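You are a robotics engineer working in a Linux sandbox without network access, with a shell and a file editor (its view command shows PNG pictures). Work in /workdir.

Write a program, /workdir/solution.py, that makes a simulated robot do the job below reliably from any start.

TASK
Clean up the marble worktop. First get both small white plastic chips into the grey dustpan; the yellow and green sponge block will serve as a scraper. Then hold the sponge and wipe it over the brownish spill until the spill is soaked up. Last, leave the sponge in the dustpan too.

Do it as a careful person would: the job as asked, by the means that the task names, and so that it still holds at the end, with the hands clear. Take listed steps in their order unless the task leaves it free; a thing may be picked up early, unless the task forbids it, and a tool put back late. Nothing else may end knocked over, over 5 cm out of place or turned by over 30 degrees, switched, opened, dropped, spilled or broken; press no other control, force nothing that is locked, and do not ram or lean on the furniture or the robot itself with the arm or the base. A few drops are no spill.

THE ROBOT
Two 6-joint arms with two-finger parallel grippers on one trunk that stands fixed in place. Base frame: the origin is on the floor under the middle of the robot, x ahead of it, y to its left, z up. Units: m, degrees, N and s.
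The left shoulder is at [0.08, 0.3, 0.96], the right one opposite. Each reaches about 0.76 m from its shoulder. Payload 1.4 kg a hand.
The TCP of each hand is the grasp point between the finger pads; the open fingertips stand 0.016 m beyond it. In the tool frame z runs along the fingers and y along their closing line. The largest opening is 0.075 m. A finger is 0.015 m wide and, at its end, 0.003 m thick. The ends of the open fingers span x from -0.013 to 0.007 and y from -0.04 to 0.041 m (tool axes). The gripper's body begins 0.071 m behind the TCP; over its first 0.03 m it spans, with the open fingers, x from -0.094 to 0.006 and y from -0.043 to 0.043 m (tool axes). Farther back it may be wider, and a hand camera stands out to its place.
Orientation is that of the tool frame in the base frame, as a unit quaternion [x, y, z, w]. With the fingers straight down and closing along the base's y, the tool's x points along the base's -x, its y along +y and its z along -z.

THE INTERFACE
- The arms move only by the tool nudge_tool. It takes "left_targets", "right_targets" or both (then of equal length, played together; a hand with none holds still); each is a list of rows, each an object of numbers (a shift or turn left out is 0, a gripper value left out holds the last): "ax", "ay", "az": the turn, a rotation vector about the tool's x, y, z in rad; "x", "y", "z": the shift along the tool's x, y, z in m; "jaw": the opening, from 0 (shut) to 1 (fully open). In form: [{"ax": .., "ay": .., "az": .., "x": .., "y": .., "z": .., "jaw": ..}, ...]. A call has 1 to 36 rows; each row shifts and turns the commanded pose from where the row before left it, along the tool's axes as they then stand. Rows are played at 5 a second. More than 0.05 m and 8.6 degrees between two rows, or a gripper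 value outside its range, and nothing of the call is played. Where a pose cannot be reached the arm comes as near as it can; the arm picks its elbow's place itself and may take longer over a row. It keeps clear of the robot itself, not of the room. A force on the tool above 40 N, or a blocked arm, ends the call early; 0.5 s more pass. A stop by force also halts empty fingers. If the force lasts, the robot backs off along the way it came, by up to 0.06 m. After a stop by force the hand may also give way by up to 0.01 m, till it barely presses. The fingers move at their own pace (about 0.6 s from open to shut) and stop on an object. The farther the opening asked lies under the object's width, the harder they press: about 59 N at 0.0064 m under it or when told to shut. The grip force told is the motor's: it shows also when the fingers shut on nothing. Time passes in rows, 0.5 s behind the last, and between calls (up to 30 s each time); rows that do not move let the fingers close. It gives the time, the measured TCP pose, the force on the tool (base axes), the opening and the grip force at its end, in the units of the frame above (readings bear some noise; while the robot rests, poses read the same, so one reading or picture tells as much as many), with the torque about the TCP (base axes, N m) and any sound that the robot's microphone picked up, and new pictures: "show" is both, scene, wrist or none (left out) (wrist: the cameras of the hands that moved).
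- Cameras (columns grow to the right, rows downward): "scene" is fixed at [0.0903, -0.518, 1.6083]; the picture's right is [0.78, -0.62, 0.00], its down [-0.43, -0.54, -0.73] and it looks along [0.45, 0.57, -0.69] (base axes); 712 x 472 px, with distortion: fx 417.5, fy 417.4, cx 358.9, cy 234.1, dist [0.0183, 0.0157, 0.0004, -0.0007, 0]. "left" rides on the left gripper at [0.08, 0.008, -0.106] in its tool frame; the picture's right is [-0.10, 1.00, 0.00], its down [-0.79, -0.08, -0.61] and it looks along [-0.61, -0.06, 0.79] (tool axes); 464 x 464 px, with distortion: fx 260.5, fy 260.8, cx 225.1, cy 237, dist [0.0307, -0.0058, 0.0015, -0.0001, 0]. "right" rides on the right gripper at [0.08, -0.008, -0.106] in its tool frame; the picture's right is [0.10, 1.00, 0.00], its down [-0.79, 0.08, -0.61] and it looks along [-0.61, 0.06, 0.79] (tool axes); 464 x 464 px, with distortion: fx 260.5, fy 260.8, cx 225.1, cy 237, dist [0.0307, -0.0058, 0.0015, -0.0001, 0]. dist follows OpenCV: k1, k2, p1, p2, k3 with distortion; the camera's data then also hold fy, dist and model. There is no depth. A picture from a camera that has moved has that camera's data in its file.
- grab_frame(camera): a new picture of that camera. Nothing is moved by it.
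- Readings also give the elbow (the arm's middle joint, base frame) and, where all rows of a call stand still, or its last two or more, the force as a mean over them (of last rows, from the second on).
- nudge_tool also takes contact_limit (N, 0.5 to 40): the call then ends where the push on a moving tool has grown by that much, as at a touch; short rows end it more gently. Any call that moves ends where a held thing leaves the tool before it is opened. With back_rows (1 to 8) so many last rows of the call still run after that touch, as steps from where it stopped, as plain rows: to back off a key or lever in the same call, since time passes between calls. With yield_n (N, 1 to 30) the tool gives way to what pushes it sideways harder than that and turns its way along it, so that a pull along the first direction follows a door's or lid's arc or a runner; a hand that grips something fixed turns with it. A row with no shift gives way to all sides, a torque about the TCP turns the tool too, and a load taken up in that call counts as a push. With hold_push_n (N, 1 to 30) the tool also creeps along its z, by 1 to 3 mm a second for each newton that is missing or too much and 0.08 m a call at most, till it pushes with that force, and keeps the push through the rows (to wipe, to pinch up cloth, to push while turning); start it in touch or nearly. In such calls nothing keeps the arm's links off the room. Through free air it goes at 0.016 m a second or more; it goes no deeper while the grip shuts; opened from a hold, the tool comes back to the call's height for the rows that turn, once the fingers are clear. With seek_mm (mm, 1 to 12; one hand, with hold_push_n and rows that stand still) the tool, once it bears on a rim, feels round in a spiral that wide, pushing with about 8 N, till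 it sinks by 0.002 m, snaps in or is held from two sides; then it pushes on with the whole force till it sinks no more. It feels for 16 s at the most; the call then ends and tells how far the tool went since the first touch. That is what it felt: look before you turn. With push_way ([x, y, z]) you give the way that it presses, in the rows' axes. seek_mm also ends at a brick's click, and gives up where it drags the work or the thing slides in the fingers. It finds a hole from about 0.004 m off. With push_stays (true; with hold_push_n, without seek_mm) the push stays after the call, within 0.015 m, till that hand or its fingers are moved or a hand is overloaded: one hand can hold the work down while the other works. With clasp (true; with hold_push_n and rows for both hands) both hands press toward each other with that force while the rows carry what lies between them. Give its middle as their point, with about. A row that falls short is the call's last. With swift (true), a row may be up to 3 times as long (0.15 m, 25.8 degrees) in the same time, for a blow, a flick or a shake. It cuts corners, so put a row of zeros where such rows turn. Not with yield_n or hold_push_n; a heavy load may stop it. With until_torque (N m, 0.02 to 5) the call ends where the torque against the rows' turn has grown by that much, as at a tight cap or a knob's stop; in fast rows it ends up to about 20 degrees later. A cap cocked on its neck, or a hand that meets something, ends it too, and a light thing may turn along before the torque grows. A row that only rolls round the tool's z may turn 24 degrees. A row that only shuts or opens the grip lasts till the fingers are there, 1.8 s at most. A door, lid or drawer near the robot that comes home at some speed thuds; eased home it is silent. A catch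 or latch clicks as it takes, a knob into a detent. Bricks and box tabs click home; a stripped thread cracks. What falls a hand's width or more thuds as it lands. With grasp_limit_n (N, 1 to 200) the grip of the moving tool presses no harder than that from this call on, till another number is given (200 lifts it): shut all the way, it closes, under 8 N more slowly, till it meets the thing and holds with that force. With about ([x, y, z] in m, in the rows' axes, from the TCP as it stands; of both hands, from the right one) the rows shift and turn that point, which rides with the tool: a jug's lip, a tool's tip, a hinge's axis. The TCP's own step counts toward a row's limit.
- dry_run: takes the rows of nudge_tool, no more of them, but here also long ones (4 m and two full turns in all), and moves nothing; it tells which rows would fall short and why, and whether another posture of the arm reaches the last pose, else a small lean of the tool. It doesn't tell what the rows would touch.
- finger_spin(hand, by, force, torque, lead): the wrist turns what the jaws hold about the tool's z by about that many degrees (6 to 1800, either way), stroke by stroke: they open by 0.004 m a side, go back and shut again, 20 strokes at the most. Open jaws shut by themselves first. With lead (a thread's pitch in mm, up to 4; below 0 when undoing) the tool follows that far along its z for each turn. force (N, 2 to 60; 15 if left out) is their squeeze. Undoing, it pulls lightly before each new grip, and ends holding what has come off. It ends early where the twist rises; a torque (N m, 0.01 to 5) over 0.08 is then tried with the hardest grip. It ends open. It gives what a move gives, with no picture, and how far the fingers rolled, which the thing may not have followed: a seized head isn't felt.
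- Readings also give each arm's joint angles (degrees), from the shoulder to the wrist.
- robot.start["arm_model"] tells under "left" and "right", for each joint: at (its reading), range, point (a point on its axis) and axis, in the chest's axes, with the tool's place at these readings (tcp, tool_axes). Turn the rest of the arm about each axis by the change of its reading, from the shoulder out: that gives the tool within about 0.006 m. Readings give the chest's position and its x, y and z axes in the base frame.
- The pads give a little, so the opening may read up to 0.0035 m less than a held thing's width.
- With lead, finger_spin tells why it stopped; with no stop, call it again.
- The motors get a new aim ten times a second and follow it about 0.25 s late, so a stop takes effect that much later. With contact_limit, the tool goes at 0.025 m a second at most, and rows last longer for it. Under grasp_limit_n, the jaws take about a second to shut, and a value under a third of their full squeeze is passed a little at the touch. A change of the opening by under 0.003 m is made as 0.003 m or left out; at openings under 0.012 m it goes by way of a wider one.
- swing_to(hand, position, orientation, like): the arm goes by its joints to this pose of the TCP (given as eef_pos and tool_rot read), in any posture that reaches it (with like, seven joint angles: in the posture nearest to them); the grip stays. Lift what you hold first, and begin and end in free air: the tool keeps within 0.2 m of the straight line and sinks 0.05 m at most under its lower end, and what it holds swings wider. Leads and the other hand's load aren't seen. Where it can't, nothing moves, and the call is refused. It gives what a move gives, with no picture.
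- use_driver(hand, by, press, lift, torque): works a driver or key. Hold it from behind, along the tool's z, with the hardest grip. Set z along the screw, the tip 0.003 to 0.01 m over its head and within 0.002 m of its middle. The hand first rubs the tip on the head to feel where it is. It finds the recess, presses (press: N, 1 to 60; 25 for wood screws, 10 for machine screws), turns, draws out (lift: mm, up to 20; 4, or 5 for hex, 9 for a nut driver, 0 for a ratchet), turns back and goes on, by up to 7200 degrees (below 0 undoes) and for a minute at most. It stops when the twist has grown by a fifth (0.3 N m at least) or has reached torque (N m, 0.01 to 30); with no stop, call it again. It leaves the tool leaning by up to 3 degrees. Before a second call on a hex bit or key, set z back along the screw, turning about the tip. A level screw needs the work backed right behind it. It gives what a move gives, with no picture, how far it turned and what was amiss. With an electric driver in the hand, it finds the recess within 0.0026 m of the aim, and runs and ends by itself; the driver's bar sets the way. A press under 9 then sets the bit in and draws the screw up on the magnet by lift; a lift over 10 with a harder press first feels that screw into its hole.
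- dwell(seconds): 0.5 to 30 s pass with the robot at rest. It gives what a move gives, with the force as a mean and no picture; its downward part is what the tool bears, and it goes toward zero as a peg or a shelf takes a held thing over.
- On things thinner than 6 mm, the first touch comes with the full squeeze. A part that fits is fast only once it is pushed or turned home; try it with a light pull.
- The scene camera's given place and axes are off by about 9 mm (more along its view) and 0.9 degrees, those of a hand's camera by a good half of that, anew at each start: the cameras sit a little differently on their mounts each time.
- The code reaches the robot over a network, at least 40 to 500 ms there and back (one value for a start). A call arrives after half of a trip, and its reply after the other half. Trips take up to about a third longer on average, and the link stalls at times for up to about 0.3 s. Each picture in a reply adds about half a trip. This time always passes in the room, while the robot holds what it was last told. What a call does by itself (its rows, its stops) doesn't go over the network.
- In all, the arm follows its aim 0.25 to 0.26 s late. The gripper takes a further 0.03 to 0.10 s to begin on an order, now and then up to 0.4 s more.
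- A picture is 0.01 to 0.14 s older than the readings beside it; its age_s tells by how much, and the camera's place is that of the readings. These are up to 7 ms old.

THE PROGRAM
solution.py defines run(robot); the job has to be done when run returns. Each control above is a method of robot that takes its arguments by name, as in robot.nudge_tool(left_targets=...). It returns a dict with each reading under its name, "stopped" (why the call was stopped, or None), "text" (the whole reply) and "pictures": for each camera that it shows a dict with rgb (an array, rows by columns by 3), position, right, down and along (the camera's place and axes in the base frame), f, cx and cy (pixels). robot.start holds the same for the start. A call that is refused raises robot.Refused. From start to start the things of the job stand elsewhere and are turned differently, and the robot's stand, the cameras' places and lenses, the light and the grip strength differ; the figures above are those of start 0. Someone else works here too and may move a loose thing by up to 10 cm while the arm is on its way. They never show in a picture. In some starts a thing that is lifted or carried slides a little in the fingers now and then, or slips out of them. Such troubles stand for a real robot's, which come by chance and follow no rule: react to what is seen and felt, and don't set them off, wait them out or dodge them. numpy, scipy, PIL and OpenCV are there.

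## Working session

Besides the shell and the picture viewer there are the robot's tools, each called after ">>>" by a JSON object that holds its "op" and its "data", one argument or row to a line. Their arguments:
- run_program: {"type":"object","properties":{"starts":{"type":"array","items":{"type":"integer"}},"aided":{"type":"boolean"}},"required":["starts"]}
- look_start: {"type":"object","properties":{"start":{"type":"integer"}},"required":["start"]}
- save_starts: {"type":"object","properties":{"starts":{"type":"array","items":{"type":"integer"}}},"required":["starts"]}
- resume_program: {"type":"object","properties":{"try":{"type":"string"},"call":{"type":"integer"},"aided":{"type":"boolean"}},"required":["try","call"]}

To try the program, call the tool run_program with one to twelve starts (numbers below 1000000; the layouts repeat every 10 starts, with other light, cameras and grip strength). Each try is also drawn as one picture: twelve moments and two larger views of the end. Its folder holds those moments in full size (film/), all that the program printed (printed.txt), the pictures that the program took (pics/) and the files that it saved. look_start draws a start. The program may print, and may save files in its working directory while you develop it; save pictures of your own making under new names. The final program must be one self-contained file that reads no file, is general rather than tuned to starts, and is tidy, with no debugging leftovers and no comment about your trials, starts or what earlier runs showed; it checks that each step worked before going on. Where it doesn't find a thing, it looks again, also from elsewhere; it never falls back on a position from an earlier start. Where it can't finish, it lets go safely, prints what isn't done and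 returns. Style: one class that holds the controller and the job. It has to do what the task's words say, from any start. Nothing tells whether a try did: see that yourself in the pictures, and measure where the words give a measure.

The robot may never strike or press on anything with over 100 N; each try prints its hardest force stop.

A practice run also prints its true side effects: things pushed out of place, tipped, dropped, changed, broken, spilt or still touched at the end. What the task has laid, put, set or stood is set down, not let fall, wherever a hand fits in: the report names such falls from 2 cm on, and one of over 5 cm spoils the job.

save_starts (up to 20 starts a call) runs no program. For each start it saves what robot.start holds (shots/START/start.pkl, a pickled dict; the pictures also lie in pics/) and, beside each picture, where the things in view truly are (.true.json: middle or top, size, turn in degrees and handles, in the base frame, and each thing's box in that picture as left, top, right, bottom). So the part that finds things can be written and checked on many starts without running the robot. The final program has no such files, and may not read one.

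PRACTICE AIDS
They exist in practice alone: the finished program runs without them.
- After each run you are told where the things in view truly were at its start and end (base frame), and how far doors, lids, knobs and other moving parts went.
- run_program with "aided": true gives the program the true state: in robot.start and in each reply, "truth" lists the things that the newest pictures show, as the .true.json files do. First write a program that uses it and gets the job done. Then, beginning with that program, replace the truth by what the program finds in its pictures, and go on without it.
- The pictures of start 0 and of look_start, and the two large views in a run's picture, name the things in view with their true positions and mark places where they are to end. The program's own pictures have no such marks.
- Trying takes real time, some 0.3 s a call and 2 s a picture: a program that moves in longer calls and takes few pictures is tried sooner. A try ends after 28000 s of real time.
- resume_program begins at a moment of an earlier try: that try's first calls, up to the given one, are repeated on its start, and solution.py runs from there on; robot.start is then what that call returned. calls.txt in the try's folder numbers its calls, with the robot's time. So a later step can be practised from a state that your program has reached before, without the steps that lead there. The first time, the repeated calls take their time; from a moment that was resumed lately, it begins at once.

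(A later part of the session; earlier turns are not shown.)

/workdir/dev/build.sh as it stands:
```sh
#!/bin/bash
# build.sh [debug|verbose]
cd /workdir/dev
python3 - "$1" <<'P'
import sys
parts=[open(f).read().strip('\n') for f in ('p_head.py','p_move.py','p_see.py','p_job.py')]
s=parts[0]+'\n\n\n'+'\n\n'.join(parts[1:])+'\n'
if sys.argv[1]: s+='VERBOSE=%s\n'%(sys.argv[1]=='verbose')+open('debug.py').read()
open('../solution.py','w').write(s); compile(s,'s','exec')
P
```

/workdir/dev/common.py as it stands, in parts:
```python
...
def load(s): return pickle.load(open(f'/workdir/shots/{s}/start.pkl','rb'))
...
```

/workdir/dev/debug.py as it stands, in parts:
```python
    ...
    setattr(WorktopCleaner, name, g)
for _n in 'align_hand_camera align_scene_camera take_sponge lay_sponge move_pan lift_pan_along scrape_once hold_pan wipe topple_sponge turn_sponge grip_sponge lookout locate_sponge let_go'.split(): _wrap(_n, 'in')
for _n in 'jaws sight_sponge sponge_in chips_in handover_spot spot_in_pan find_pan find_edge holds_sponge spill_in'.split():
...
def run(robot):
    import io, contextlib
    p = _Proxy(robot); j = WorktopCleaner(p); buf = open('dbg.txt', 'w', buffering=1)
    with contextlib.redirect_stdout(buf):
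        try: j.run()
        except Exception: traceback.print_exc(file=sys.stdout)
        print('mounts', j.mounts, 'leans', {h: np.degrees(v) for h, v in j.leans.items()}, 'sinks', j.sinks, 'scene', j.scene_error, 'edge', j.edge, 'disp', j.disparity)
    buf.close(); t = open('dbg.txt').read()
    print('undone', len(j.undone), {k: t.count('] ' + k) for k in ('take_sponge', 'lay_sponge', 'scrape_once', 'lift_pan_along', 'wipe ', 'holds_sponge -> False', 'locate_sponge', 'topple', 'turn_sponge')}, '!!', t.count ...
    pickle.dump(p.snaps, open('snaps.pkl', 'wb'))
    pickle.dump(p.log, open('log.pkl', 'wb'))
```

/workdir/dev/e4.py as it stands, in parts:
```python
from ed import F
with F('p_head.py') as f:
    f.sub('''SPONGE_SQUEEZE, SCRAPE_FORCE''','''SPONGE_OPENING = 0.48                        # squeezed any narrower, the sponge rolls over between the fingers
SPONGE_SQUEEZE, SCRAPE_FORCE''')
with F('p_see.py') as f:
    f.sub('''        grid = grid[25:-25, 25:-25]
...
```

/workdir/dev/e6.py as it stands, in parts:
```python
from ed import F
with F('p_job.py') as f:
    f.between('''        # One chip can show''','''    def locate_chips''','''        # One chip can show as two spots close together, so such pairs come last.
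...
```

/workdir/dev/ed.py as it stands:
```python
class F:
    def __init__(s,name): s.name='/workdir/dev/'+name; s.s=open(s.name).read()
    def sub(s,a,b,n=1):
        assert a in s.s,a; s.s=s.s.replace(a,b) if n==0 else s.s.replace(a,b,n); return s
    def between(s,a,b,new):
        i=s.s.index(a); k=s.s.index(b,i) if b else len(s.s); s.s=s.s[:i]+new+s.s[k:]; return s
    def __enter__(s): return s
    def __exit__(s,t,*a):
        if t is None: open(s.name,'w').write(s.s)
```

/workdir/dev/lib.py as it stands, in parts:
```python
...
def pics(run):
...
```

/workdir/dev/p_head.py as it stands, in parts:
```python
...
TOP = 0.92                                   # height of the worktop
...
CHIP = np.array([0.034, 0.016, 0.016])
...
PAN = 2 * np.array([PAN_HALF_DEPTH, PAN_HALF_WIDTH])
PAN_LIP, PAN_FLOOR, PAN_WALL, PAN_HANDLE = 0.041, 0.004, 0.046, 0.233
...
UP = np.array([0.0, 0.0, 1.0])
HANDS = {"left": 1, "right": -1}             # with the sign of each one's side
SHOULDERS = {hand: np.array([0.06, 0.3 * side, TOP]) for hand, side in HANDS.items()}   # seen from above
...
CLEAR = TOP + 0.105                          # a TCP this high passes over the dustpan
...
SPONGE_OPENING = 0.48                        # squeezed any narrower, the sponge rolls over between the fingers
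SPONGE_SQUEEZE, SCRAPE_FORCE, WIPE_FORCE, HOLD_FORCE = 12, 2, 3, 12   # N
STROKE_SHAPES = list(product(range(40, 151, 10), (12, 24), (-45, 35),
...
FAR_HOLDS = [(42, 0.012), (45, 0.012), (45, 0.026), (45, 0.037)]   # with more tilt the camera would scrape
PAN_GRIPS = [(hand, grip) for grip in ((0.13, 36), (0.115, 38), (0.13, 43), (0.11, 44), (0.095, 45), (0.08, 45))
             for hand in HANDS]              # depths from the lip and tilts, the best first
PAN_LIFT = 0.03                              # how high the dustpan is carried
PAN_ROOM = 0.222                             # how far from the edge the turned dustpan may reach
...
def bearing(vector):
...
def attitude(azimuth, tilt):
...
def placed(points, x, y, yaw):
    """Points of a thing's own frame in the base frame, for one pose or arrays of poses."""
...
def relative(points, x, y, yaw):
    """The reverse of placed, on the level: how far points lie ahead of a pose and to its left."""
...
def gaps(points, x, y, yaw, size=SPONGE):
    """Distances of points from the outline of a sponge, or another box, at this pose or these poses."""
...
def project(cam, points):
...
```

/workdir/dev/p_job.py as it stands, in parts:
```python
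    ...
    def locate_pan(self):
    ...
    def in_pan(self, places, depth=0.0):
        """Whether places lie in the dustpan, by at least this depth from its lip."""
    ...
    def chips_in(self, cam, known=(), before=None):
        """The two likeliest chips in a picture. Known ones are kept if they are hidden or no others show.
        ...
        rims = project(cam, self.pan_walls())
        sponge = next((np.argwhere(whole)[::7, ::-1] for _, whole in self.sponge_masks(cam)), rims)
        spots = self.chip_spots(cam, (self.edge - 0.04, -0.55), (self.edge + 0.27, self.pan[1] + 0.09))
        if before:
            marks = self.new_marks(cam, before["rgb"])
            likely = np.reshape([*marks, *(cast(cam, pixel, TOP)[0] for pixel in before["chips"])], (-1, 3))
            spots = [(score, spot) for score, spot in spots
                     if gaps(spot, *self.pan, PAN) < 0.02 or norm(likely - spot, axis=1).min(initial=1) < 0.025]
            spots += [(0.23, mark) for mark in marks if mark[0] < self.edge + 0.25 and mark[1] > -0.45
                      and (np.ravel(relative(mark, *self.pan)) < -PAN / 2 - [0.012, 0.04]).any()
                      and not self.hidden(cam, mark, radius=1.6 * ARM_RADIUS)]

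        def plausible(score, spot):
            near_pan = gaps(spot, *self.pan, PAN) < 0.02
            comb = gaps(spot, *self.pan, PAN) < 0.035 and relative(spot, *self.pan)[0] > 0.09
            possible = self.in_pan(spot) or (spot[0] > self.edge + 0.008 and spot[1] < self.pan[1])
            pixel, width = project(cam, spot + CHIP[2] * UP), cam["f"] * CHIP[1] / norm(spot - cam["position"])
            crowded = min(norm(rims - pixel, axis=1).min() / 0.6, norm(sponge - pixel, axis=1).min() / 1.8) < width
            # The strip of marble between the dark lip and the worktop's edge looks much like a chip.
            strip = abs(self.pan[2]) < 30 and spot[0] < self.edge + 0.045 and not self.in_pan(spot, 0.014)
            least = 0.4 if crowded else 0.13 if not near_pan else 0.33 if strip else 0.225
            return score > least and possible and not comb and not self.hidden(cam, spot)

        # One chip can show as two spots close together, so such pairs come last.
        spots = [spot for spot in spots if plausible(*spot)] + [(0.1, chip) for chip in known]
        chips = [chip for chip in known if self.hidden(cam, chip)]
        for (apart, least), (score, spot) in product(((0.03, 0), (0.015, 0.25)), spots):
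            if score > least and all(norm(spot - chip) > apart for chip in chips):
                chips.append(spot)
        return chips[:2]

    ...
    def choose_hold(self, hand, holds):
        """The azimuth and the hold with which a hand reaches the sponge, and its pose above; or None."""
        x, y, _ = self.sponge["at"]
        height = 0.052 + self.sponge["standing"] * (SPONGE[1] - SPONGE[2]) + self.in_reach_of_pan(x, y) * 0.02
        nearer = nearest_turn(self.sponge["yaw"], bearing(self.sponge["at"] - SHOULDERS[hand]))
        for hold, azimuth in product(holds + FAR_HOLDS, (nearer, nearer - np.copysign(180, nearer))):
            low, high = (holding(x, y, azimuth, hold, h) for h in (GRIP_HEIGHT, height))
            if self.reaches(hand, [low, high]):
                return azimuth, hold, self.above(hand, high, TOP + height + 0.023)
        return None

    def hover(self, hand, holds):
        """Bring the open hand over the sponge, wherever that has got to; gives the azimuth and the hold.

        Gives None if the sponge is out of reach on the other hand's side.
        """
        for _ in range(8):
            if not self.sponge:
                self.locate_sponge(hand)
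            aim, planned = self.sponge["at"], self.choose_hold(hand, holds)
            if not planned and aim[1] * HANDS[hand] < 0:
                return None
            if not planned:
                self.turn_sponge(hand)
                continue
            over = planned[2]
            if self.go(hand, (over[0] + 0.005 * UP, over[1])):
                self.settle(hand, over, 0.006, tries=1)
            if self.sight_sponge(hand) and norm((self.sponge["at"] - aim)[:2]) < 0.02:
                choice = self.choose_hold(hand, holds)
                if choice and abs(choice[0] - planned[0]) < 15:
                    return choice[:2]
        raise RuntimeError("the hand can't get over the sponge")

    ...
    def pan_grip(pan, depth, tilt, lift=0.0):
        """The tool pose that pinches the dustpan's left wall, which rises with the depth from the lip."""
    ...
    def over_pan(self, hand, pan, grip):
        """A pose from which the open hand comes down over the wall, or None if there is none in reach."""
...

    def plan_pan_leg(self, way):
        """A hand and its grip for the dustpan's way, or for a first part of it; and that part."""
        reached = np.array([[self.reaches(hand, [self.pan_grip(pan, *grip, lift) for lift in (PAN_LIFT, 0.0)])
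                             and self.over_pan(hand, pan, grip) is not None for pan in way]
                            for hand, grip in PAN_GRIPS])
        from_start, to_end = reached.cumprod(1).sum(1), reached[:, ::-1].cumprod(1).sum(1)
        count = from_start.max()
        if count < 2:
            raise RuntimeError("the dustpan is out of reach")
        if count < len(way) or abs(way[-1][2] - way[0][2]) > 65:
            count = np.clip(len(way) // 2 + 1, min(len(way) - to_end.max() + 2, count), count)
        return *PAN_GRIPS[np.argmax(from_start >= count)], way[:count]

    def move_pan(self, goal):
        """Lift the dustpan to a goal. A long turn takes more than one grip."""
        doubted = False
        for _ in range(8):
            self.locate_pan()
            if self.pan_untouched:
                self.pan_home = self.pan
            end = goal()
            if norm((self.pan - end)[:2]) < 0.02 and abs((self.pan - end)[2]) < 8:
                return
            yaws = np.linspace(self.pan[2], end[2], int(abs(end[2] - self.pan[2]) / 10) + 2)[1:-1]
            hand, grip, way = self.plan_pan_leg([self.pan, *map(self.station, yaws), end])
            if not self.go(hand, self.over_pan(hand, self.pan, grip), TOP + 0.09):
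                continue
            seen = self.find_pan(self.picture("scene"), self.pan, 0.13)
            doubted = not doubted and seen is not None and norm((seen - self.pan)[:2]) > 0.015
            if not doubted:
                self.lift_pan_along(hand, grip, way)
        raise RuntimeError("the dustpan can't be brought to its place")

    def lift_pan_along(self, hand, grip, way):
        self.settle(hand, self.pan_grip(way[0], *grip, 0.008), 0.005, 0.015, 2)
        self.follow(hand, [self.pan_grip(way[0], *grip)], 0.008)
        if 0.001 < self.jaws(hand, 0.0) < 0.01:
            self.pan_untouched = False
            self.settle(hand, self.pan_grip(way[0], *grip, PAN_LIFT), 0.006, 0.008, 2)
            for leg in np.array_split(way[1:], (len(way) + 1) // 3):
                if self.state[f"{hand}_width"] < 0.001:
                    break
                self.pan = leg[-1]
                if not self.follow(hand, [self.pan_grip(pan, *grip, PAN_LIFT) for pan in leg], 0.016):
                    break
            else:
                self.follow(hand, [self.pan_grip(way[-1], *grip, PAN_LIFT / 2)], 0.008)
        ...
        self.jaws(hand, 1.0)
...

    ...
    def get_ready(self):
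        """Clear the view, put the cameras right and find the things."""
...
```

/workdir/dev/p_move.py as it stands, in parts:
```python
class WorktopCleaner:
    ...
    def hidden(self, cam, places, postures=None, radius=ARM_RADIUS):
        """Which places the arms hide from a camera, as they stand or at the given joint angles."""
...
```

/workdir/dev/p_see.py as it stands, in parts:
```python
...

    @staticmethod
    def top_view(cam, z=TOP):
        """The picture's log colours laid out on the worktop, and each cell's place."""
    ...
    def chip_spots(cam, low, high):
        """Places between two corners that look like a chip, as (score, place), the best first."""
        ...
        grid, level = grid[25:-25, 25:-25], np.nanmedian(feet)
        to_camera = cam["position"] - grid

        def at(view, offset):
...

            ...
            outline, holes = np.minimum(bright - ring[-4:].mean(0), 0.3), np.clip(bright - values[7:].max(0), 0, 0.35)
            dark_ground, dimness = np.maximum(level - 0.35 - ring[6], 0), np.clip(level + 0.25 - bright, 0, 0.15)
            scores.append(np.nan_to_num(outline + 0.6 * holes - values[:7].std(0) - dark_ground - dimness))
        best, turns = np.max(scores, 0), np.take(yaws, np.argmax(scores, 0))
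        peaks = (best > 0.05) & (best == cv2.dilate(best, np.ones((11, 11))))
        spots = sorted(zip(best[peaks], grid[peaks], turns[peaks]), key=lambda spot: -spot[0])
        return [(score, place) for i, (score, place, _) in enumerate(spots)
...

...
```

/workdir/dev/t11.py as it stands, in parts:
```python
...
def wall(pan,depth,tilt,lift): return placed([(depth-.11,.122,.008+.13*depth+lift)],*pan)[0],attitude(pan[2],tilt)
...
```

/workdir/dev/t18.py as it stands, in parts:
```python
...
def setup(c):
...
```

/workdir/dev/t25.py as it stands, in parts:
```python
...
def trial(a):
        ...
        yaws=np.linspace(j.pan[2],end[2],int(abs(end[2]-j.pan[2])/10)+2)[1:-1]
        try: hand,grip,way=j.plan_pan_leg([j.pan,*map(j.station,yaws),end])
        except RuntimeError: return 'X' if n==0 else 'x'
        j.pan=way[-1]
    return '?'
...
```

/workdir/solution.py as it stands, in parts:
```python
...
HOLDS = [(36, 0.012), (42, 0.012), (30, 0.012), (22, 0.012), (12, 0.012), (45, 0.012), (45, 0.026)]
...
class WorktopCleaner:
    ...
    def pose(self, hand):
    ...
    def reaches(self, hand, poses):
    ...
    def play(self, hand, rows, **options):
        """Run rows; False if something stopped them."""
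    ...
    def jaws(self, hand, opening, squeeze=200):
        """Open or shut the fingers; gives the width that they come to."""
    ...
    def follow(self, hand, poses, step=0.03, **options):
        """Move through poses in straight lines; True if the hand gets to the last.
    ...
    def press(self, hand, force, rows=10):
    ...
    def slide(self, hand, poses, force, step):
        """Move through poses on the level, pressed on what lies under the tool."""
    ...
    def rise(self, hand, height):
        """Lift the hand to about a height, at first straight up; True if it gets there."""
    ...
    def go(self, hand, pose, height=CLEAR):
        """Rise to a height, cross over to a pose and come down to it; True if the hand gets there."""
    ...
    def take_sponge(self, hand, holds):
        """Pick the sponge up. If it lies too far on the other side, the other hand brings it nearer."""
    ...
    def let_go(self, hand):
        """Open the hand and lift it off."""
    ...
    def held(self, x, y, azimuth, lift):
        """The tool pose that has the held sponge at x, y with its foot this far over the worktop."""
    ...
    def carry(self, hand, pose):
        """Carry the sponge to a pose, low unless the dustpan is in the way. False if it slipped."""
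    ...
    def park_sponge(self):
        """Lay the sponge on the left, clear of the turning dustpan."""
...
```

```bash
cd /workdir/dev; python3 - <<'E'
from ed import F
with F('p_job.py') as f:
    f.between('        # One chip can show as two spots','        return chips[:2]','''        chips = [chip for chip in known if self.hidden(cam, chip)]
        for score, spot in [spot for spot in spots if plausible(*spot)] + [(0.1, chip) for chip in known]:
            if all(norm(spot - chip) > (0.013 if score > 0.27 else 0.035) for chip in chips):
                chips.append(spot)
''')
    f.sub('''if mark[0] < self.edge + 0.25 and mark[1] > -0.45''','''if 0.02 < mark[0] - self.edge < 0.25 and mark[1] > -0.45''')
with F('p_head.py') as f:
    f.between('PAN_GRIPS =','PAN_LIFT =','''# Pinches on the dustpan's wall, the best first: the depth from the lip, and the hand's tilt.
PAN_GRIPS = [(hand, grip) for grip in ((0.13, 36), (0.115, 38), (0.13, 43), (0.11, 44), (0.095, 45), (0.08, 45))
             for hand in HANDS]
''')
E
time python3 t23.py | cut -c1-170
```

```text
019_start19 144 pan [ 0.54 -0.02 90.25] false [] missed [([0.63, -0.281], False, True)] n=1
019_start24 211 pan [ 0.55  0.04 90.5 ] false [] missed [([0.536, 0.034], True, False)] n=1
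019_start24 224 pan [ 0.55  0.04 90.5 ] false [] missed [([0.536, 0.034], True, False)] n=1
019_start24 244 pan [ 0.55  0.04 90.75] false [] missed [([0.536, 0.034], True, False)] n=1
019_start31 209 pan [ 0.59 -0.01 82.75] false [] missed [([0.597, -0.021], True, False)] n=1
019_start31 266 pan [ 0.6  -0.01 81.5 ] false [] missed [([0.597, -0.019], True, False)] n=1
019_start31 295 pan [ 0.6  -0.01 81.5 ] false [] missed [([0.597, -0.02], True, False)] n=1
020_start34 31 pan [ 0.57 -0.01 -0.5 ] false [] missed [([0.596, -0.152], False, False)] n=1
020_start37 196 pan [ 0.54  0.03 85.5 ] false [] missed [([0.528, -0.061], True, False)] n=1
020_start37 221 pan [ 0.54  0.03 85.5 ] false [] missed [([0.54, 0.046], True, False)] n=1
020_start37 233 pan [ 0.55  0.04 85.25] false [] missed [([0.54, 0.05], True, False)] n=1
020_start41 198 pan [ 0.59 -0.01 76.25] false [] missed [([0.546, -0.379], False, False)] n=2
020_start49 30 pan [ 0.57 -0.06  0.5 ] false [] missed [([0.604, -0.221], False, False)] n=2
020_start51 172 pan [ 0.58 -0.02 75.25] false [] missed [([0.575, -0.018], True, False)] n=1
020_start51 198 pan [ 0.58 -0.02 75.  ] false [] missed [([0.576, -0.019], True, False), ([0.607, -0.035], True, False)] n=0
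029_start45 30 pan [ 0.57 -0.01 -0.25] false [] missed [([0.648, -0.322], False, False)] n=2
029_start45 308 pan [ 0.57 -0.01  1.5 ] false [] missed [([0.593, -0.004], True, False)] n=1
029_start48 266 pan [ 0.56  0.03 -3.75] false [] missed [([0.589, 0.06], True, False)] n=1
029_start48 311 pan [ 0.56  0.03 -3.75] false [] missed [([0.589, 0.06], True, False)] n=1
029_start49 30 pan [ 0.57 -0.06  0.5 ] false [] missed [([0.604, -0.22], False, False)] n=2
015_start4 30 pan [ 0.57 -0.01 -0.75] false [] missed [([0.481, -0.226], False, False), ([0.596, -0.156], False, False)] n=1
015_start9 169 pan [ 0.54 -0.02 90.  ] false [] missed [([0.654, 0.068], True, False)] n=1
015_start9 243 pan [ 0.57 -0.07  0.75] false [] missed [([0.653, -0.176], True, False)] n=1
016_start10 273 pan [0.57 0.03 0.25] false [] missed [([0.579, 0.071], True, False)] n=1
016_start15 522 pan [ 0.55  0.04 89.5 ] false [] missed [([0.517, 0.065], True, False)] n=1
016_start17 272 pan [ 0.57 -0.01 -0.5 ] false [] missed [([0.595, 0.006], True, False)] n=1
016_start17 403 pan [ 0.57 -0.01 -0.5 ] false [] missed [([0.595, 0.008], True, False)] n=1
016_start17 532 pan [ 0.57 -0.01 -0.25] false [] missed [([0.593, 0.006], True, False)] n=1
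016_start18 266 pan [ 0.57  0.03 -3.25] false [] missed [([0.543, 0.129], True, False)] n=1
016_start21 162 pan [ 0.58 -0.02 76.  ] false [] missed [([0.615, -0.033], True, False)] n=1
016_start29 30 pan [ 0.57 -0.06  0.25] false [] missed [([0.605, -0.221], False, False)] n=1
real	1m16.449s
user	2m17.454s
sys	0m11.914s
```

```bash
cd /workdir/dev; python3 - <<'E'
from t18 import *
C={(c['run'],c['n']):c for c in pickle.load(open('cases_new.pkl','rb'))}
out=[]
for k in (('020_start37',196),('020_start37',221),('020_start51',198),('029_start48',266),('019_start24',211),('029_start45',308)):
    c=C[k]; j=setup(c); cam=c['cam']; got=j.chips_in(cam,(),c['before'])
    print(k,[(round(float(s),2),p[:2]) for s,p in j.chip_spots(cam,(j.edge-0.04,-0.55),(j.edge+0.27,j.pan[1]+0.09))[:4]],[t[:2] for t in c['chips']])
    im=cv2.resize(cam['rgb'],None,fx=3,fy=3,interpolation=cv2.INTER_CUBIC)
    for g in got: cv2.circle(im,tuple((project(cam,g+CHIP[2]*UP)*3).astype(int)),25,(255,0,0),1)
    u,v=(project(cam,np.r_[j.pan[:2]-[0,0.01],TOP])*3).astype(int); out.append(im[v-200:v+200,u-220:u+220])
cv2.imwrite('/tmp/v.png',np.vstack([np.hstack(out[:3]),np.hstack(out[3:])])[...,::-1])
E
grep -E "chips_in" ../runs/020_start37/dbg.txt | cut -c1-120
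```

```text
('020_start37', 196) [(0.5, array([ 0.469, -0.252])), (0.19, array([ 0.526, -0.062]))] [array([ 0.47 , -0.254]), array([ 0.528, -0.061])]
('020_start37', 221) [(0.5, array([0.55 , 0.032]))] [array([0.55 , 0.029]), array([0.54 , 0.046])]
('020_start51', 198) [(0.36, array([ 0.61 , -0.031]))] [array([ 0.576, -0.019]), array([ 0.607, -0.035])]
('029_start48', 266) [(0.49, array([0.574, 0.087])), (0.13, array([ 0.657, -0.014])), (0.06, array([0.661, 0.077]))] [array([0.58 , 0.085]), array([0.589, 0.06 ])]
('019_start24', 211) [(0.49, array([0.551, 0.047])), (0.15, array([ 0.469, -0.069])), (0.12, array([0.586, 0.128])), (0.11, array([0.637, 0.128]))] [array([0.536, 0.034]), array([0.552, 0.051])]
('029_start45', 308) [(0.49, array([0.568, 0.033])), (0.18, array([ 0.445, -0.062])), (0.17, array([0.444, 0.005])), (0.17, array([ 0.444, -0.022]))] [array([0.571, 0.03 ]), array([ 0.593, -0.004])]
[35] chips_in -> ([ 0.467 -0.26   0.92 ], [ 0.528 -0.331  0.92 ])  
[95] chips_in -> ([ 0.467 -0.259  0.92 ], [ 0.528 -0.331  0.92 ])  
[149] chips_in -> ([ 0.469 -0.252  0.92 ], [ 0.53  -0.323  0.92 ])  
 [174] chips_in -> ([ 0.469 -0.252  0.92 ], [ 0.523 -0.084  0.92 ])  
 [196] chips_in -> ([ 0.469 -0.252  0.92 ])  
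 [221] chips_in -> ([0.55  0.033 0.92 ])  
[233] chips_in -> ([0.55  0.033 0.92 ])  
[236] chips_in -> ([0.561 0.043 0.92 ])  
[238] chips_in -> ([0.539 0.056 0.92 ])  
[240] chips_in -> ()  
[307] chips_in -> ([ 0.555 -0.029  0.92 ], [ 0.573 -0.017  0.92 ])  
[350] chips_in -> ([ 0.553 -0.029  0.92 ], [ 0.573 -0.017  0.92 ])  
```

View /tmp/v.png

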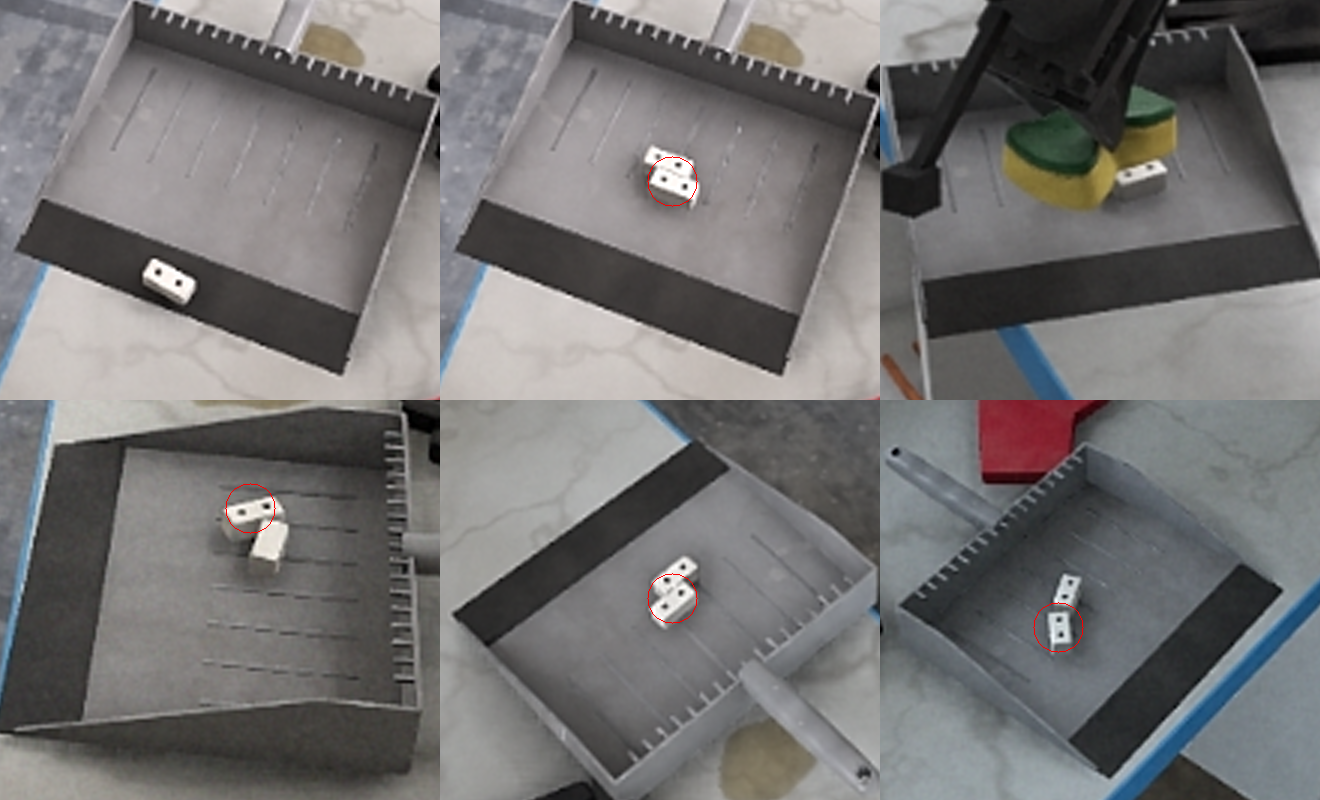

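```bash
cd /workdir/dev; python3 - <<'E'
from ed import F
with F('p_see.py') as f:
    f.sub('''    @staticmethod
    def chip_spots(cam, low, high):''','''    def chip_spots(self, cam, low, high):''')
    f.sub('''        to_camera = cam["position"] - grid
''','''        to_camera, off_pan = cam["position"] - grid, ~self.in_pan(grid, 0.012)
''')
    f.sub('''            dark_ground, dimness = np.maximum(level - 0.35 - ring[6], 0), np.clip(level + 0.25 - bright, 0, 0.15)
''','''            dark_ground = np.maximum(level - 0.35 - ring[6], 0) * off_pan
            dimness = np.clip(level + 0.25 - bright, 0, 0.15)
''')
    f.between('''        spots = sorted(zip(best''','''    @staticmethod
    def new_marks''','''        spots = []
        for score, place, yaw in sorted(zip(best[peaks], grid[peaks], turns[peaks]), key=lambda spot: -spot[0]):
            if all(gaps(place, *other[:2], turn, CHIP) > 0.005 for _, other, turn in spots):
                spots.append((score, place, yaw))
        return [spot[:2] for spot in spots]

''')
E
cat > t30.py <<'E'
from t18 import *
def one(c):
    j=setup(c); out=[]
    sp=j.chip_spots(c['cam'],(j.edge-0.04,-0.55),(j.edge+0.27,j.pan[1]+0.09))
    for s,p in sp:
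        if s<0.17 or not j.in_pan(p,0.012): continue
        d=min([norm(p-t) for t in c['chips']]+[1]); a,l=np.ravel(relative(p,*j.pan))
        out.append(('T' if d<0.013 else 'F',round(float(s),2),round(d,3),round(a+0.11,3),round(l,3),round(c['pan'][2]),c['run'],c['n']))
    got=j.chips_in(c['cam'],(),c['before'])
    bad=[g for g in got if min([norm(g-t) for t in c['chips']]+[1])>0.02]
    miss=[t for t in c['chips'] if min([norm(g-t) for g in got]+[1])>0.015 and j.in_pan(t)]
    if bad or miss: out.append(('M',f"{c['run']} {c['n']} false {[b[:2].round(3).tolist() for b in bad]} missed {len(miss)} apart {norm(c['chips'][0]-c['chips'][-1]):.3f} n={len(got)}"))
    return out
with Pool(2) as p: R=sum(p.map(one,pickle.load(open('cases_new.pkl','rb'))+pickle.load(open('cases_old.pkl','rb'))),[])
print('true',[x[1] for x in sorted([x for x in R if x[0]=='T'],key=lambda x:x[1])[:25]])
[print(*x) for x in sorted([x for x in R if x[0]=='F' and x[3]<0.2 and abs(x[4])<0.112],key=lambda x:-x[1])[:14]]
[print(x[1]) for x in R if x[0]=='M']
E
time python3 t30.py
```

```text
true [0.25, 0.28, 0.28, 0.28, 0.28, 0.28, 0.28, 0.29, 0.29, 0.29, 0.29, 0.29, 0.29, 0.29, 0.29, 0.29, 0.29, 0.29, 0.29, 0.3, 0.3, 0.3, 0.3, 0.3, 0.3]
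F 0.47 0.017 0.127 0.021 2 029_start45 308
F 0.29 0.013 0.071 0.087 0 019_start28 242
F 0.29 0.336 0.19 0.06 0 029_start36 34
F 0.28 0.336 0.187 0.061 0 020_start36 23
F 0.27 0.027 0.192 0.049 86 029_start43 218
F 0.27 0.014 0.061 0.087 -1 015_start8 250
F 0.26 0.31 0.188 0.035 0 020_start36 23
F 0.26 0.31 0.191 0.034 0 029_start36 34
F 0.24 0.056 0.189 0.033 -2 029_start36 286
F 0.23 0.363 0.19 0.087 0 029_start36 34
F 0.22 0.056 0.19 0.033 -2 029_start36 331
F 0.21 0.362 0.188 0.087 0 020_start36 23
F 0.2 0.084 0.198 -0.048 91 019_start26 169
F 0.2 0.086 0.183 -0.058 75 029_start61 201
020_start51 172 false [] missed 1 apart 0.361 n=1
020_start51 198 false [] missed 2 apart 0.035 n=0
029_start45 308 false [] missed 1 apart 0.040 n=2
015_start9 169 false [] missed 1 apart 0.129 n=1
015_start9 243 false [] missed 1 apart 0.128 n=1
016_start18 266 false [] missed 1 apart 0.082 n=1
016_start21 162 false [] missed 1 apart 0.253 n=1
real	2m28.472s
user	4m28.280s
sys	0m20.455s
```

```bash
cd /workdir/dev; python3 - <<'E'
from ed import F
with F('p_job.py') as f:
    f.sub('''            near_pan = gaps(spot, *self.pan, PAN) < 0.02
            comb = gaps(spot, *self.pan, PAN) < 0.035 and relative(spot, *self.pan)[0] > 0.09
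''','''            gap, ahead = gaps(spot, *self.pan, PAN), relative(spot, *self.pan)[0]
            near_pan, comb = gap < 0.02, gap < 0.035 and ahead > 0.09
''')
    f.sub('''            # The strip of marble''','''            crowded = crowded or (near_pan and ahead > 0.065)
            # The strip of marble''')
    f.sub('''"""A hand and its grip for the dustpan's way, or for a first part of it; and that part."""''','''"""A hand and its grip for the dustpan's way, or for a first part of it, and that part; or None."""''')
    f.sub('''            raise RuntimeError("the dustpan is out of reach")
        if count < len(way)''','''            return None
        if count < len(way)''')
    f.sub('''            hand, grip, way = self.plan_pan_leg([self.pan, *map(self.station, yaws), end])
''','''            leg = self.plan_pan_leg([self.pan, *map(self.station, yaws), end])
            if leg is None:
                self.drag_pan(end)
                continue
            hand, grip, way = leg
''')
    f.sub('''        for _ in range(8):
            self.locate_pan()
            if self.pan_untouched:
                self.pan_home = self.pan
            end = goal()
            if norm((self.pan - end)[:2]) < 0.02 and abs((self.pan - end)[2]) < 8:
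''','''        for slack in [1] * 5 + [2] * 5:
            self.locate_pan()
            if self.pan_untouched:
                self.pan_home = self.pan
            end = goal()
            if norm((self.pan - end)[:2]) < 0.02 * slack and abs((self.pan - end)[2]) < 8 * slack:
''')
    f.sub('''    def lift_pan_along(''','''    def drag_pan(self, goal):
        """Draw the dustpan toward a goal with the fingertips on its floor, where no hand reaches its wall."""
        spot = placed([(-0.05, 0, PAN_FLOOR + 0.024)], *self.pan)[0]
        hand = "left" if spot[1] > 0 else "right"
        shift = np.clip(goal - self.pan, -0.06, 0.06) * [1, 1, 0]
        poses = [(spot, attitude(bearing(spot - SHOULDERS[hand]), tilt)) for tilt in (30, 38, 45)]
        rotation = next((way for _, way in poses if self.reaches(hand, [(spot, way), (spot + shift, way)])), poses[-1][1])
        self.jaws(hand, 0.1)
        if self.go(hand, (spot, rotation)):
            self.pan_untouched = False
            self.press(hand, DRAG_FORCE)
            self.slide(hand, [(spot + shift, rotation)], DRAG_FORCE, 0.008)
        self.rise(hand, CLEAR)
        self.jaws(hand, 1.0)

    def lift_pan_along(''')
with F('p_head.py') as f:
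    f.sub('SPONGE_SQUEEZE, SCRAPE_FORCE, WIPE_FORCE, HOLD_FORCE = 12, 2, 3, 12   # N','SPONGE_SQUEEZE, SCRAPE_FORCE, WIPE_FORCE, HOLD_FORCE, DRAG_FORCE = 12, 2, 3, 12, 5   # N')
with F('debug.py') as f:
    f.sub('turn_sponge grip','turn_sponge drag_pan grip')
    f.sub("'turn_sponge')","'turn_sponge', 'drag_pan')")
E
./build.sh debug; cat >> ../solution.py <<'E'
def _work(self):
    self.get_ready()
    self.drag_pan(self.pan+[0.06,-0.02,0]); self.locate_pan(); self.pan_untouched=True
    self.move_pan(self.scraping_station)
    for i in range(2):
        self.drag_pan(self.pan+[0.02,0.06,0]); self.locate_pan()
    self.move_pan(lambda: self.pan_home - [0.008, 0.005, 0])
WorktopCleaner.work=_work
E
```

```text
(no output)
```

>>> {"op": "run_program", "data": {
  "starts": [1,9,4],
  "aided": true
}}

```text
start 1: the program ran to its end; ended at 285 s after 166 calls; force stops 0; side effects: none; picture: runs/030_start1/film.png
truly, at the start (base frame, m): corner block middle [0.636, -0.285, 0.928], turned 59.0 degrees; dustpan middle [0.678, -0.06, 0.952], turned -180.0 degrees; corner block middle [0.546, -0.377, 0.928], turned 39.0 degrees; sponge middle [0.571, 0.269, 0.936]; work glove middle [0.796, 0.323, 0.929]; work glove middle [0.83, -0.23, 0.929]
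truly, at the end (base frame, m): corner block middle [0.636, -0.285, 0.928], turned 59.0 degrees; dustpan middle [0.681, -0.059, 0.952], turned -179.0 degrees; corner block middle [0.546, -0.377, 0.928], turned 39.0 degrees; sponge middle [0.564, 0.443, 0.936]
truly, parts that move: worktop drill direction switch slides from -4 (shut) to 4 (open) mm: 4 at the start, 4 to 4 on the way, 4 at the end; worktop drill trigger slides from 0 (shut) to 7 (open) mm: -0 at the start, -0 to -0 on the way, -0 at the end
undone 3 {'take_sponge': 1, 'lay_sponge': 1, 'scrape_once': 0, 'lift_pan_along': 4, 'wipe ': 0, 'holds_sponge -> False': 0, 'locate_sponge': 0, 'topple': 0, 'turn_sponge': 0, 'drag_pan': 3} !! 2 ['Not done: scrape the chips into the dustpan and put it back; wipe up the spill; leave the sponge in the dustpan.']

start 9: the program ran to its end; ended at 298 s after 172 calls; force stops 0; side effects: none; picture: runs/030_start9/film.png
truly, at the start (base frame, m): corner block middle [0.597, -0.217, 0.928], turned -141.0 degrees; dustpan middle [0.628, -0.06, 0.952], turned -180.0 degrees; corner block middle [0.63, -0.27, 0.928], turned -66.0 degrees; sponge middle [0.526, 0.254, 0.936]; work glove middle [0.746, 0.323, 0.929]
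truly, at the end (base frame, m): corner block middle [0.597, -0.217, 0.928], turned -141.0 degrees; dustpan middle [0.634, -0.074, 0.952], turned 180.0 degrees; corner block middle [0.63, -0.27, 0.928], turned -66.0 degrees; sponge middle [0.514, 0.447, 0.936]
truly, parts that move: worktop drill direction switch slides from -4 (shut) to 4 (open) mm: 4 at the start, 4 to 4 on the way, 4 at the end; worktop drill trigger slides from 0 (shut) to 7 (open) mm: -0 at the start, -0 to -0 on the way, -0 at the end
undone 3 {'take_sponge': 1, 'lay_sponge': 1, 'scrape_once': 0, 'lift_pan_along': 5, 'wipe ': 0, 'holds_sponge -> False': 0, 'locate_sponge': 0, 'topple': 0, 'turn_sponge': 0, 'drag_pan': 3} !! 2 ['Not done: scrape the chips into the dustpan and put it back; wipe up the spill; leave the sponge in the dustpan.']

start 4: the program ran to its end; ended at 256 s after 158 calls; force stops 0; side effects: none; picture: runs/030_start4/film.png
truly, at the start (base frame, m): corner block middle [0.48, -0.227, 0.928], turned -73.0 degrees; dustpan middle [0.628, -0.01, 0.952], turned -180.0 degrees; corner block middle [0.595, -0.157, 0.928], turned 168.0 degrees; sponge middle [0.565, 0.408, 0.936]; work glove middle [0.746, 0.373, 0.929]
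truly, at the end (base frame, m): corner block middle [0.48, -0.227, 0.928], turned -73.0 degrees; dustpan middle [0.632, -0.014, 0.952], turned 179.0 degrees; corner block middle [0.595, -0.157, 0.928], turned 168.0 degrees; sponge middle [0.506, 0.45, 0.936]
truly, parts that move: worktop drill direction switch slides from -4 (shut) to 4 (open) mm: 4 at the start, 4 to 4 on the way, 4 at the end; worktop drill trigger slides from 0 (shut) to 7 (open) mm: -0 at the start, -0 to -0 on the way, -0 at the end
undone 3 {'take_sponge': 1, 'lay_sponge': 1, 'scrape_once': 0, 'lift_pan_along': 4, 'wipe ': 0, 'holds_sponge -> False': 0, 'locate_sponge': 0, 'topple': 0, 'turn_sponge': 0, 'drag_pan': 3} !! 0 ['Not done: scrape the chips into the dustpan and put it back; wipe up the spill; leave the sponge in the dustpan.']
```

```bash
cd /workdir/dev; for r in 030_start1 030_start4; do grep -A14 "drag_pan" ../runs/$r/dbg.txt | grep -E "drag_pan|press|TRUE dust|find_pan|\] [lr] " | sed -E 's/ rot \[[^]]*\]//; s/ True at//; s/  +/ /g' | cut -c1-140 | head -24; echo; done
```

```text
[64 81s] drag_pan [ 0.682 -0.083 1.25 ]
 [66] r [ 0.571 -0.066 1.029] err [-1. -2. 4.] F [0.9, 0.7, 0.2] w 0.0081
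 [67] r [ 0.579 -0.061 0.949] err [6. 3. 1.] F [7.7, 3.7, 4.4] w 0.0081
 [68] r press [ 0.583 -0.059 0.948] F [5.8, 3.3, 4.9] w 0.0081
 [69] r [ 0.625 -0.077 0.946] err [-7. 7. -2.] F [-13.5, -3.9, 2.7] w 0.0081
 [70] r False at [ 0.61 -0.088 0.995] err [ -1. -5. -30.] F [-14.2, -4.9, -5.6] w 0.0081
 [71] r [ 0.615 -0.085 1.02 ] err [ 3. -2. -5.] F [-7.4, -2.2, -2.7] w 0.0081
[73] l [0.552 0.448 1.026] err [-1. -0. 1.] F [-5.0, -1.6, -3.5] w 0.0749
[74] l [0.169 0.529 1.026] err [3. 3. 1.] F [1.8, 2.8, 3.2] w 0.0749
[75] r [ 0.169 -0.528 1.025] err [ 3. -2. -0.] F [3.4, -3.6, 2.6] w 0.0746
 TRUE dustpa [0.686, -0.059, 0.952] -180.0 0 [0.92, 0.984] C=[ 0.625 -0.059 0.952]
[76] find_pan -> [ 0.631 -0.06 0. ] 
[111 173s] drag_pan [ 0.603 0.042 79. ]
 [113] r [ 0.572 -0.07 1.026] err [-2. -3. 0.] F [-2.3, -1.0, -2.5] w 0.0083
 [114] r [ 0.581 -0.065 0.949] err [8. 2. 1.] F [7.4, 2.9, 5.8] w 0.0083
 [115] r press [ 0.584 -0.063 0.949] F [4.6, 2.1, 3.7] w 0.0083
 [116] r [ 0.597 -0.015 0.947] err [ 3. -8. -1.] F [-6.6, -5.8, 1.5] w 0.0083
 [117] r False at [ 0.578 -0.02 0.994] err [ -5. 2. -31.] F [-11.0, -6.4, -4.6] w 0.0083
 [118] r [ 0.582 -0.019 1.006] err [ -1. 2. -19.] F [-3.0, -1.4, -3.1] w 0.0083
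 [119] r [ 0.583 -0.02 1.027] err [0. 2. 2.] F [-2.5, -2.2, -3.0] w 0.0083
[121] r [ 0.164 -0.528 1.023] err [-2. -1. -2.] F [1.9, -3.6, 3.0] w 0.0749
 TRUE dustpa [0.603, 0.052, 0.952] -103.0 0 [0.92, 0.984] C=[ 0.589 -0.008 0.952]
[122] find_pan -> [ 0.593 -0.008 78.25 ] 
[122 198s] drag_pan [ 0.613 0.052 78.25 ]

[55 64s] drag_pan [ 0.625 -0.032 -0.75 ]
 [57] r [ 0.514 -0.013 1.026] err [-1. -3. 1.] F [1.5, 0.5, 0.6] w 0.0085
 [58] r [ 0.517 -0.009 0.945] err [ 2. 2. -3.] F [8.4, 6.0, 4.4] w 0.0084
 [59] r press [ 0.518 -0.008 0.944] F [4.9, 3.2, 6.2] w 0.0085
 [60] r [ 0.57 -0.022 0.942] err [-5. 9. -2.] F [-8.8, -3.2, 1.6] w 0.0085
 [61] r False at [ 0.548 -0.038 0.991] err [ 5. -2. -34.] F [-6.7, -3.1, -4.0] w 0.0085
 [62] r [ 0.543 -0.04 1.028] err [-1. -4. 3.] F [-8.7, -4.0, -5.7] w 0.0085
[64] l [0.497 0.447 1.03 ] err [-0. -1. 5.] F [-2.7, -1.6, -3.1] w 0.0748
[65] l [0.169 0.53 1.032] err [4. 4. 7.] F [1.1, 0.1, 0.1] w 0.0748
[66] r [ 0.166 -0.529 1.024] err [ 0. -3. -1.] F [2.6, -3.8, 3.1] w 0.0747
 TRUE dustpa [0.638, -0.008, 0.952] -180.0 0 [0.92, 0.984] C=[ 0.577 -0.008 0.952]
[67] find_pan -> [ 0.574 -0.009 -1. ] 
[103 150s] drag_pan [ 0.564 0.101 91. ]
 [105] r [ 0.542 -0.013 1.023] err [-3. -5. -2.] F [-0.1, 0.3, 0.2] w 0.0074
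 [106] r [ 0.548 -0.006 0.946] err [ 4. 2. -2.] F [5.6, 3.5, 3.2] w 0.0074
 [107] r press [ 0.552 -0.004 0.945] F [5.5, 4.0, 3.4] w 0.0074
 [108] r [0.567 0.045 0.944] err [ 2. -6. -1.] F [-8.0, -6.4, 1.3] w 0.0074
 [109] r False at [0.541 0.03 0.988] err [ -1. 2. -37.] F [-7.1, -6.1, -5.8] w 0.0074
 [110] r [0.54 0.029 1.023] err [-1. 1. -2.] F [11.2, 6.9, 3.3] w 0.0074
[112] r [ 0.17 -0.531 1.025] err [ 5. -5. 0.] F [3.0, -3.4, 4.2] w 0.075
 TRUE dustpa [0.552, 0.109, 0.952] -88.0 0 [0.92, 0.984] C=[0.554 0.048 0.952]
[113] find_pan -> [ 0.551 0.051 92.5 ] 
[113 173s] drag_pan [ 0.572 0.112 92.5 ]
 [115] l [0.522 0.015 1.032] err [-6. -2. 7.] F [-10.1, 6.4, -6.6] w 0.0068
```

```bash
cd /workdir/dev; python3 - <<'E'
from ed import F
with F('p_job.py') as f:
    f.between('    def drag_pan(','    def lift_pan_along(','')
    f.between('    def plan_pan_leg(','    def move_pan(','''    def plan_pan_leg(self, way, grips):
        """A hand and its grip for the dustpan's way, or for a first part of it, and that part; or None."""
        choices = [(hand, grip) for grip in grips for hand in HANDS]
        reached = np.array([[self.reaches(hand, [self.pan_grip(pan, *grip, lift) for lift in (PAN_LIFT, 0.0)])
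                             and self.over_pan(hand, pan, grip) is not None for pan in way] for hand, grip in choices])
        from_start, to_end = reached.cumprod(1).sum(1), reached[:, ::-1].cumprod(1).sum(1)
        count = from_start.max()
        if count < 2:
            return None
        if count < len(way) or abs(way[-1][2] - way[0][2]) > 65:
            count = np.clip(len(way) // 2 + 1, min(len(way) - to_end.max() + 2, count), count)
        return *choices[np.argmax(from_start >= count)], way[:count]

''')
    f.between('            leg = self.plan_pan_leg(','            hand, grip, way = leg','''            way = [self.pan, *map(self.station, yaws), end]
            leg = (self.plan_pan_leg(way, PAN_GRIPS)
                   or self.plan_pan_leg(np.linspace(*way[:2], 5), PAN_GRIPS + SPARE_PAN_GRIPS))
            if not leg and norm((self.pan - end)[:2]) < 0.045 and abs((self.pan - end)[2]) < 20:
                return
            if not leg:
                raise RuntimeError("the dustpan is out of reach")
''')
with F('p_head.py') as f:
    f.sub('HOLD_FORCE, DRAG_FORCE = 12, 2, 3, 12, 5','HOLD_FORCE = 12, 2, 3, 12')
    f.between('PAN_GRIPS =','PAN_LIFT =','''PAN_GRIPS = [(0.13, 36), (0.115, 38), (0.13, 43), (0.11, 44), (0.095, 45), (0.08, 45)]
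SPARE_PAN_GRIPS = [(0.13, 22), (0.13, 8), (0.09, 25), (0.065, 45), (0.05, 45)]
''')
with F('debug.py') as f:
    f.sub('turn_sponge drag_pan grip','turn_sponge grip')
    f.sub("'turn_sponge', 'drag_pan')","'turn_sponge')")
E
python3 - <<'E'
s=open('t25.py').read()
a=s.index("        try: hand"); b=s.index("        j.pan=way[-1]")
s=s[:a]+'''        way=[j.pan,*map(j.station,yaws),end]
        leg=j.plan_pan_leg(way,PAN_GRIPS) or j.plan_pan_leg(np.linspace(*way[:2],5),PAN_GRIPS+SPARE_PAN_GRIPS)
        if not leg: return 'X' if n==0 else 'x'
        way=leg[2]
'''+s[b:]
open('t25.py','w').write(s.replace('Pool(8)','Pool(2)'))
E
time python3 t25.py
```

```text
9 home 22222 22223 22222 | 22222 22222 2222X | 22222 22223 X2XXX
9 station 22222 X3222 XXX33 | 22222 32222 3X322 | 22222 22222 22222
2 home 22111 22211 22211 | 22223 2222X 2223X | 22223 2223X XXXXX
2 station 22222 32222 XX333 | 22222 22222 X3222 | 22222 22222 22222
1 home 22223 22233 222X3 | 22223 2222X 222XX | 2222X XXXXX XXXXX
1 station 32222 XX333 XXXXX | 32222 3X322 XXXX3 | 22222 22222 2XXX2
real	3m35.089s
user	6m45.106s
sys	0m0.215s
```

```bash
cd /workdir/dev; ./build.sh debug; cat >> ../solution.py <<'E'
def _work(self):
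    self.get_ready()
    self.take_sponge('left',HOLDS)
    self.carry('left',self.held(self.edge+0.08,0.40,10,0.03))
    self.jaws('left',0.0,200); self.play('left',[{'x':0.0}]*8)
    p,R=self.pose('left'); self.follow('left',[(np.r_[p[:2],TOP+0.04],R)],0.008)
    self.let_go('left'); self.sponge=None
    self.park_sponge()
    self.locate_pan(); self.pan_home=self.pan
    for g,d in (((0.05,45),[0,0.04,0]),((0.065,45),[0,-0.04,0]),((0.09,25),[-0.02,0.04,10]),((0.13,8),[0,-0.04,0])):
        way=np.linspace(self.pan,self.pan+d,3); leg=self.plan_pan_leg(way,[g]); print('LEG',g,leg and leg[0],way[-1])
        if leg and self.go(leg[0], self.over_pan(leg[0], self.pan, g), TOP + 0.09): self.lift_pan_along(*leg); self.locate_pan()
WorktopCleaner.work=_work
E
```

```text
(no output)
```

>>> {"op": "run_program", "data": {
  "starts": [0,5,7],
  "aided": true
}}

```text
start 0: the program ran to its end; ended at 204 s after 155 calls; force stops 0; side effects: none; picture: runs/031_start0/film.png
truly, at the start (base frame, m): corner block middle [0.648, -0.13, 0.928], turned 149.0 degrees; dustpan middle [0.628, 0.04, 0.952], turned -180.0 degrees; corner block middle [0.648, -0.298, 0.928], turned 171.0 degrees; sponge middle [0.528, 0.438, 0.936]; top near drawer runner middle [0.705, -0.356, 0.818], slid to 0.0 (shut 0.0, open 0.4)
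truly, at the end (base frame, m): corner block middle [0.648, -0.13, 0.928], turned 149.0 degrees; dustpan middle [0.618, 0.063, 0.952], turned -172.0 degrees; corner block middle [0.648, -0.298, 0.928], turned 171.0 degrees; sponge middle [0.517, 0.453, 0.936]
truly, parts that move: top near drawer runner slides from 0 (shut) to 400 (open) mm: 0 at the start, 0 to 0 on the way, 0 at the end; worktop drill trigger slides from 0 (shut) to 7 (open) mm: -0 at the start, -0 to -0 on the way, -0 at the end; worktop drill direction switch slides from -4 (shut) to 4 (open) mm: 4 at the start, 4 to 4 on the way, 4 at the end
undone 3 {'take_sponge': 3, 'lay_sponge': 2, 'scrape_once': 0, 'lift_pan_along': 3, 'wipe ': 0, 'holds_sponge -> False': 0, 'locate_sponge': 1, 'topple': 0, 'turn_sponge': 0} !! 3 ['Not done: scrape the chips into the dustpan and put it back; wipe up the spill; leave the sponge in the dustpan.']

start 5: the program ran to its end; ended at 168 s after 142 calls; force stops 0; side effects: none; picture: runs/031_start5/film.png
truly, at the start (base frame, m): corner block middle [0.661, -0.21, 0.928], turned -22.0 degrees; dustpan middle [0.628, -0.01, 0.952], turned -180.0 degrees; corner block middle [0.644, -0.325, 0.928], turned -76.0 degrees; sponge middle [0.496, 0.407, 0.936]
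truly, at the end (base frame, m): corner block middle [0.661, -0.21, 0.928], turned -22.0 degrees; dustpan middle [0.627, -0.05, 0.952], turned -178.0 degrees; corner block middle [0.644, -0.325, 0.928], turned -76.0 degrees; sponge middle [0.517, 0.455, 0.936]
truly, parts that move: worktop drill trigger slides from 0 (shut) to 7 (open) mm: -0 at the start, -0 to -0 on the way, -0 at the end; worktop drill direction switch slides from -4 (shut) to 4 (open) mm: 4 at the start, 4 to 4 on the way, 4 at the end
undone 3 {'take_sponge': 3, 'lay_sponge': 2, 'scrape_once': 0, 'lift_pan_along': 2, 'wipe ': 0, 'holds_sponge -> False': 0, 'locate_sponge': 1, 'topple': 0, 'turn_sponge': 0} !! 2 ['Not done: scrape the chips into the dustpan and put it back; wipe up the spill; leave the sponge in the dustpan.']

start 7: the program ran to its end; ended at 231 s after 135 calls; force stops 0; side effects: none; picture: runs/031_start7/film.png
truly, at the start (base frame, m): corner block middle [0.47, -0.252, 0.928], turned -84.0 degrees; dustpan middle [0.628, -0.01, 0.952], turned -180.0 degrees; corner block middle [0.532, -0.324, 0.928], turned -94.0 degrees; sponge middle [0.561, 0.324, 0.936]; work glove middle [0.746, 0.373, 0.929]
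truly, at the end (base frame, m): corner block middle [0.47, -0.252, 0.928], turned -84.0 degrees; dustpan middle [0.624, -0.028, 0.952], turned 177.0 degrees; corner block middle [0.532, -0.324, 0.928], turned -94.0 degrees; sponge middle [0.507, 0.451, 0.936]
truly, parts that move: worktop drill direction switch slides from -4 (shut) to 4 (open) mm: 4 at the start, 4 to 4 on the way, 4 at the end; worktop drill trigger slides from 0 (shut) to 7 (open) mm: -0 at the start, -0 to -0 on the way, -0 at the end
undone 3 {'take_sponge': 3, 'lay_sponge': 2, 'scrape_once': 0, 'lift_pan_along': 2, 'wipe ': 0, 'holds_sponge -> False': 0, 'locate_sponge': 1, 'topple': 0, 'turn_sponge': 0} !! 0 ['Not done: scrape the chips into the dustpan and put it back; wipe up the spill; leave the sponge in the dustpan.']
```

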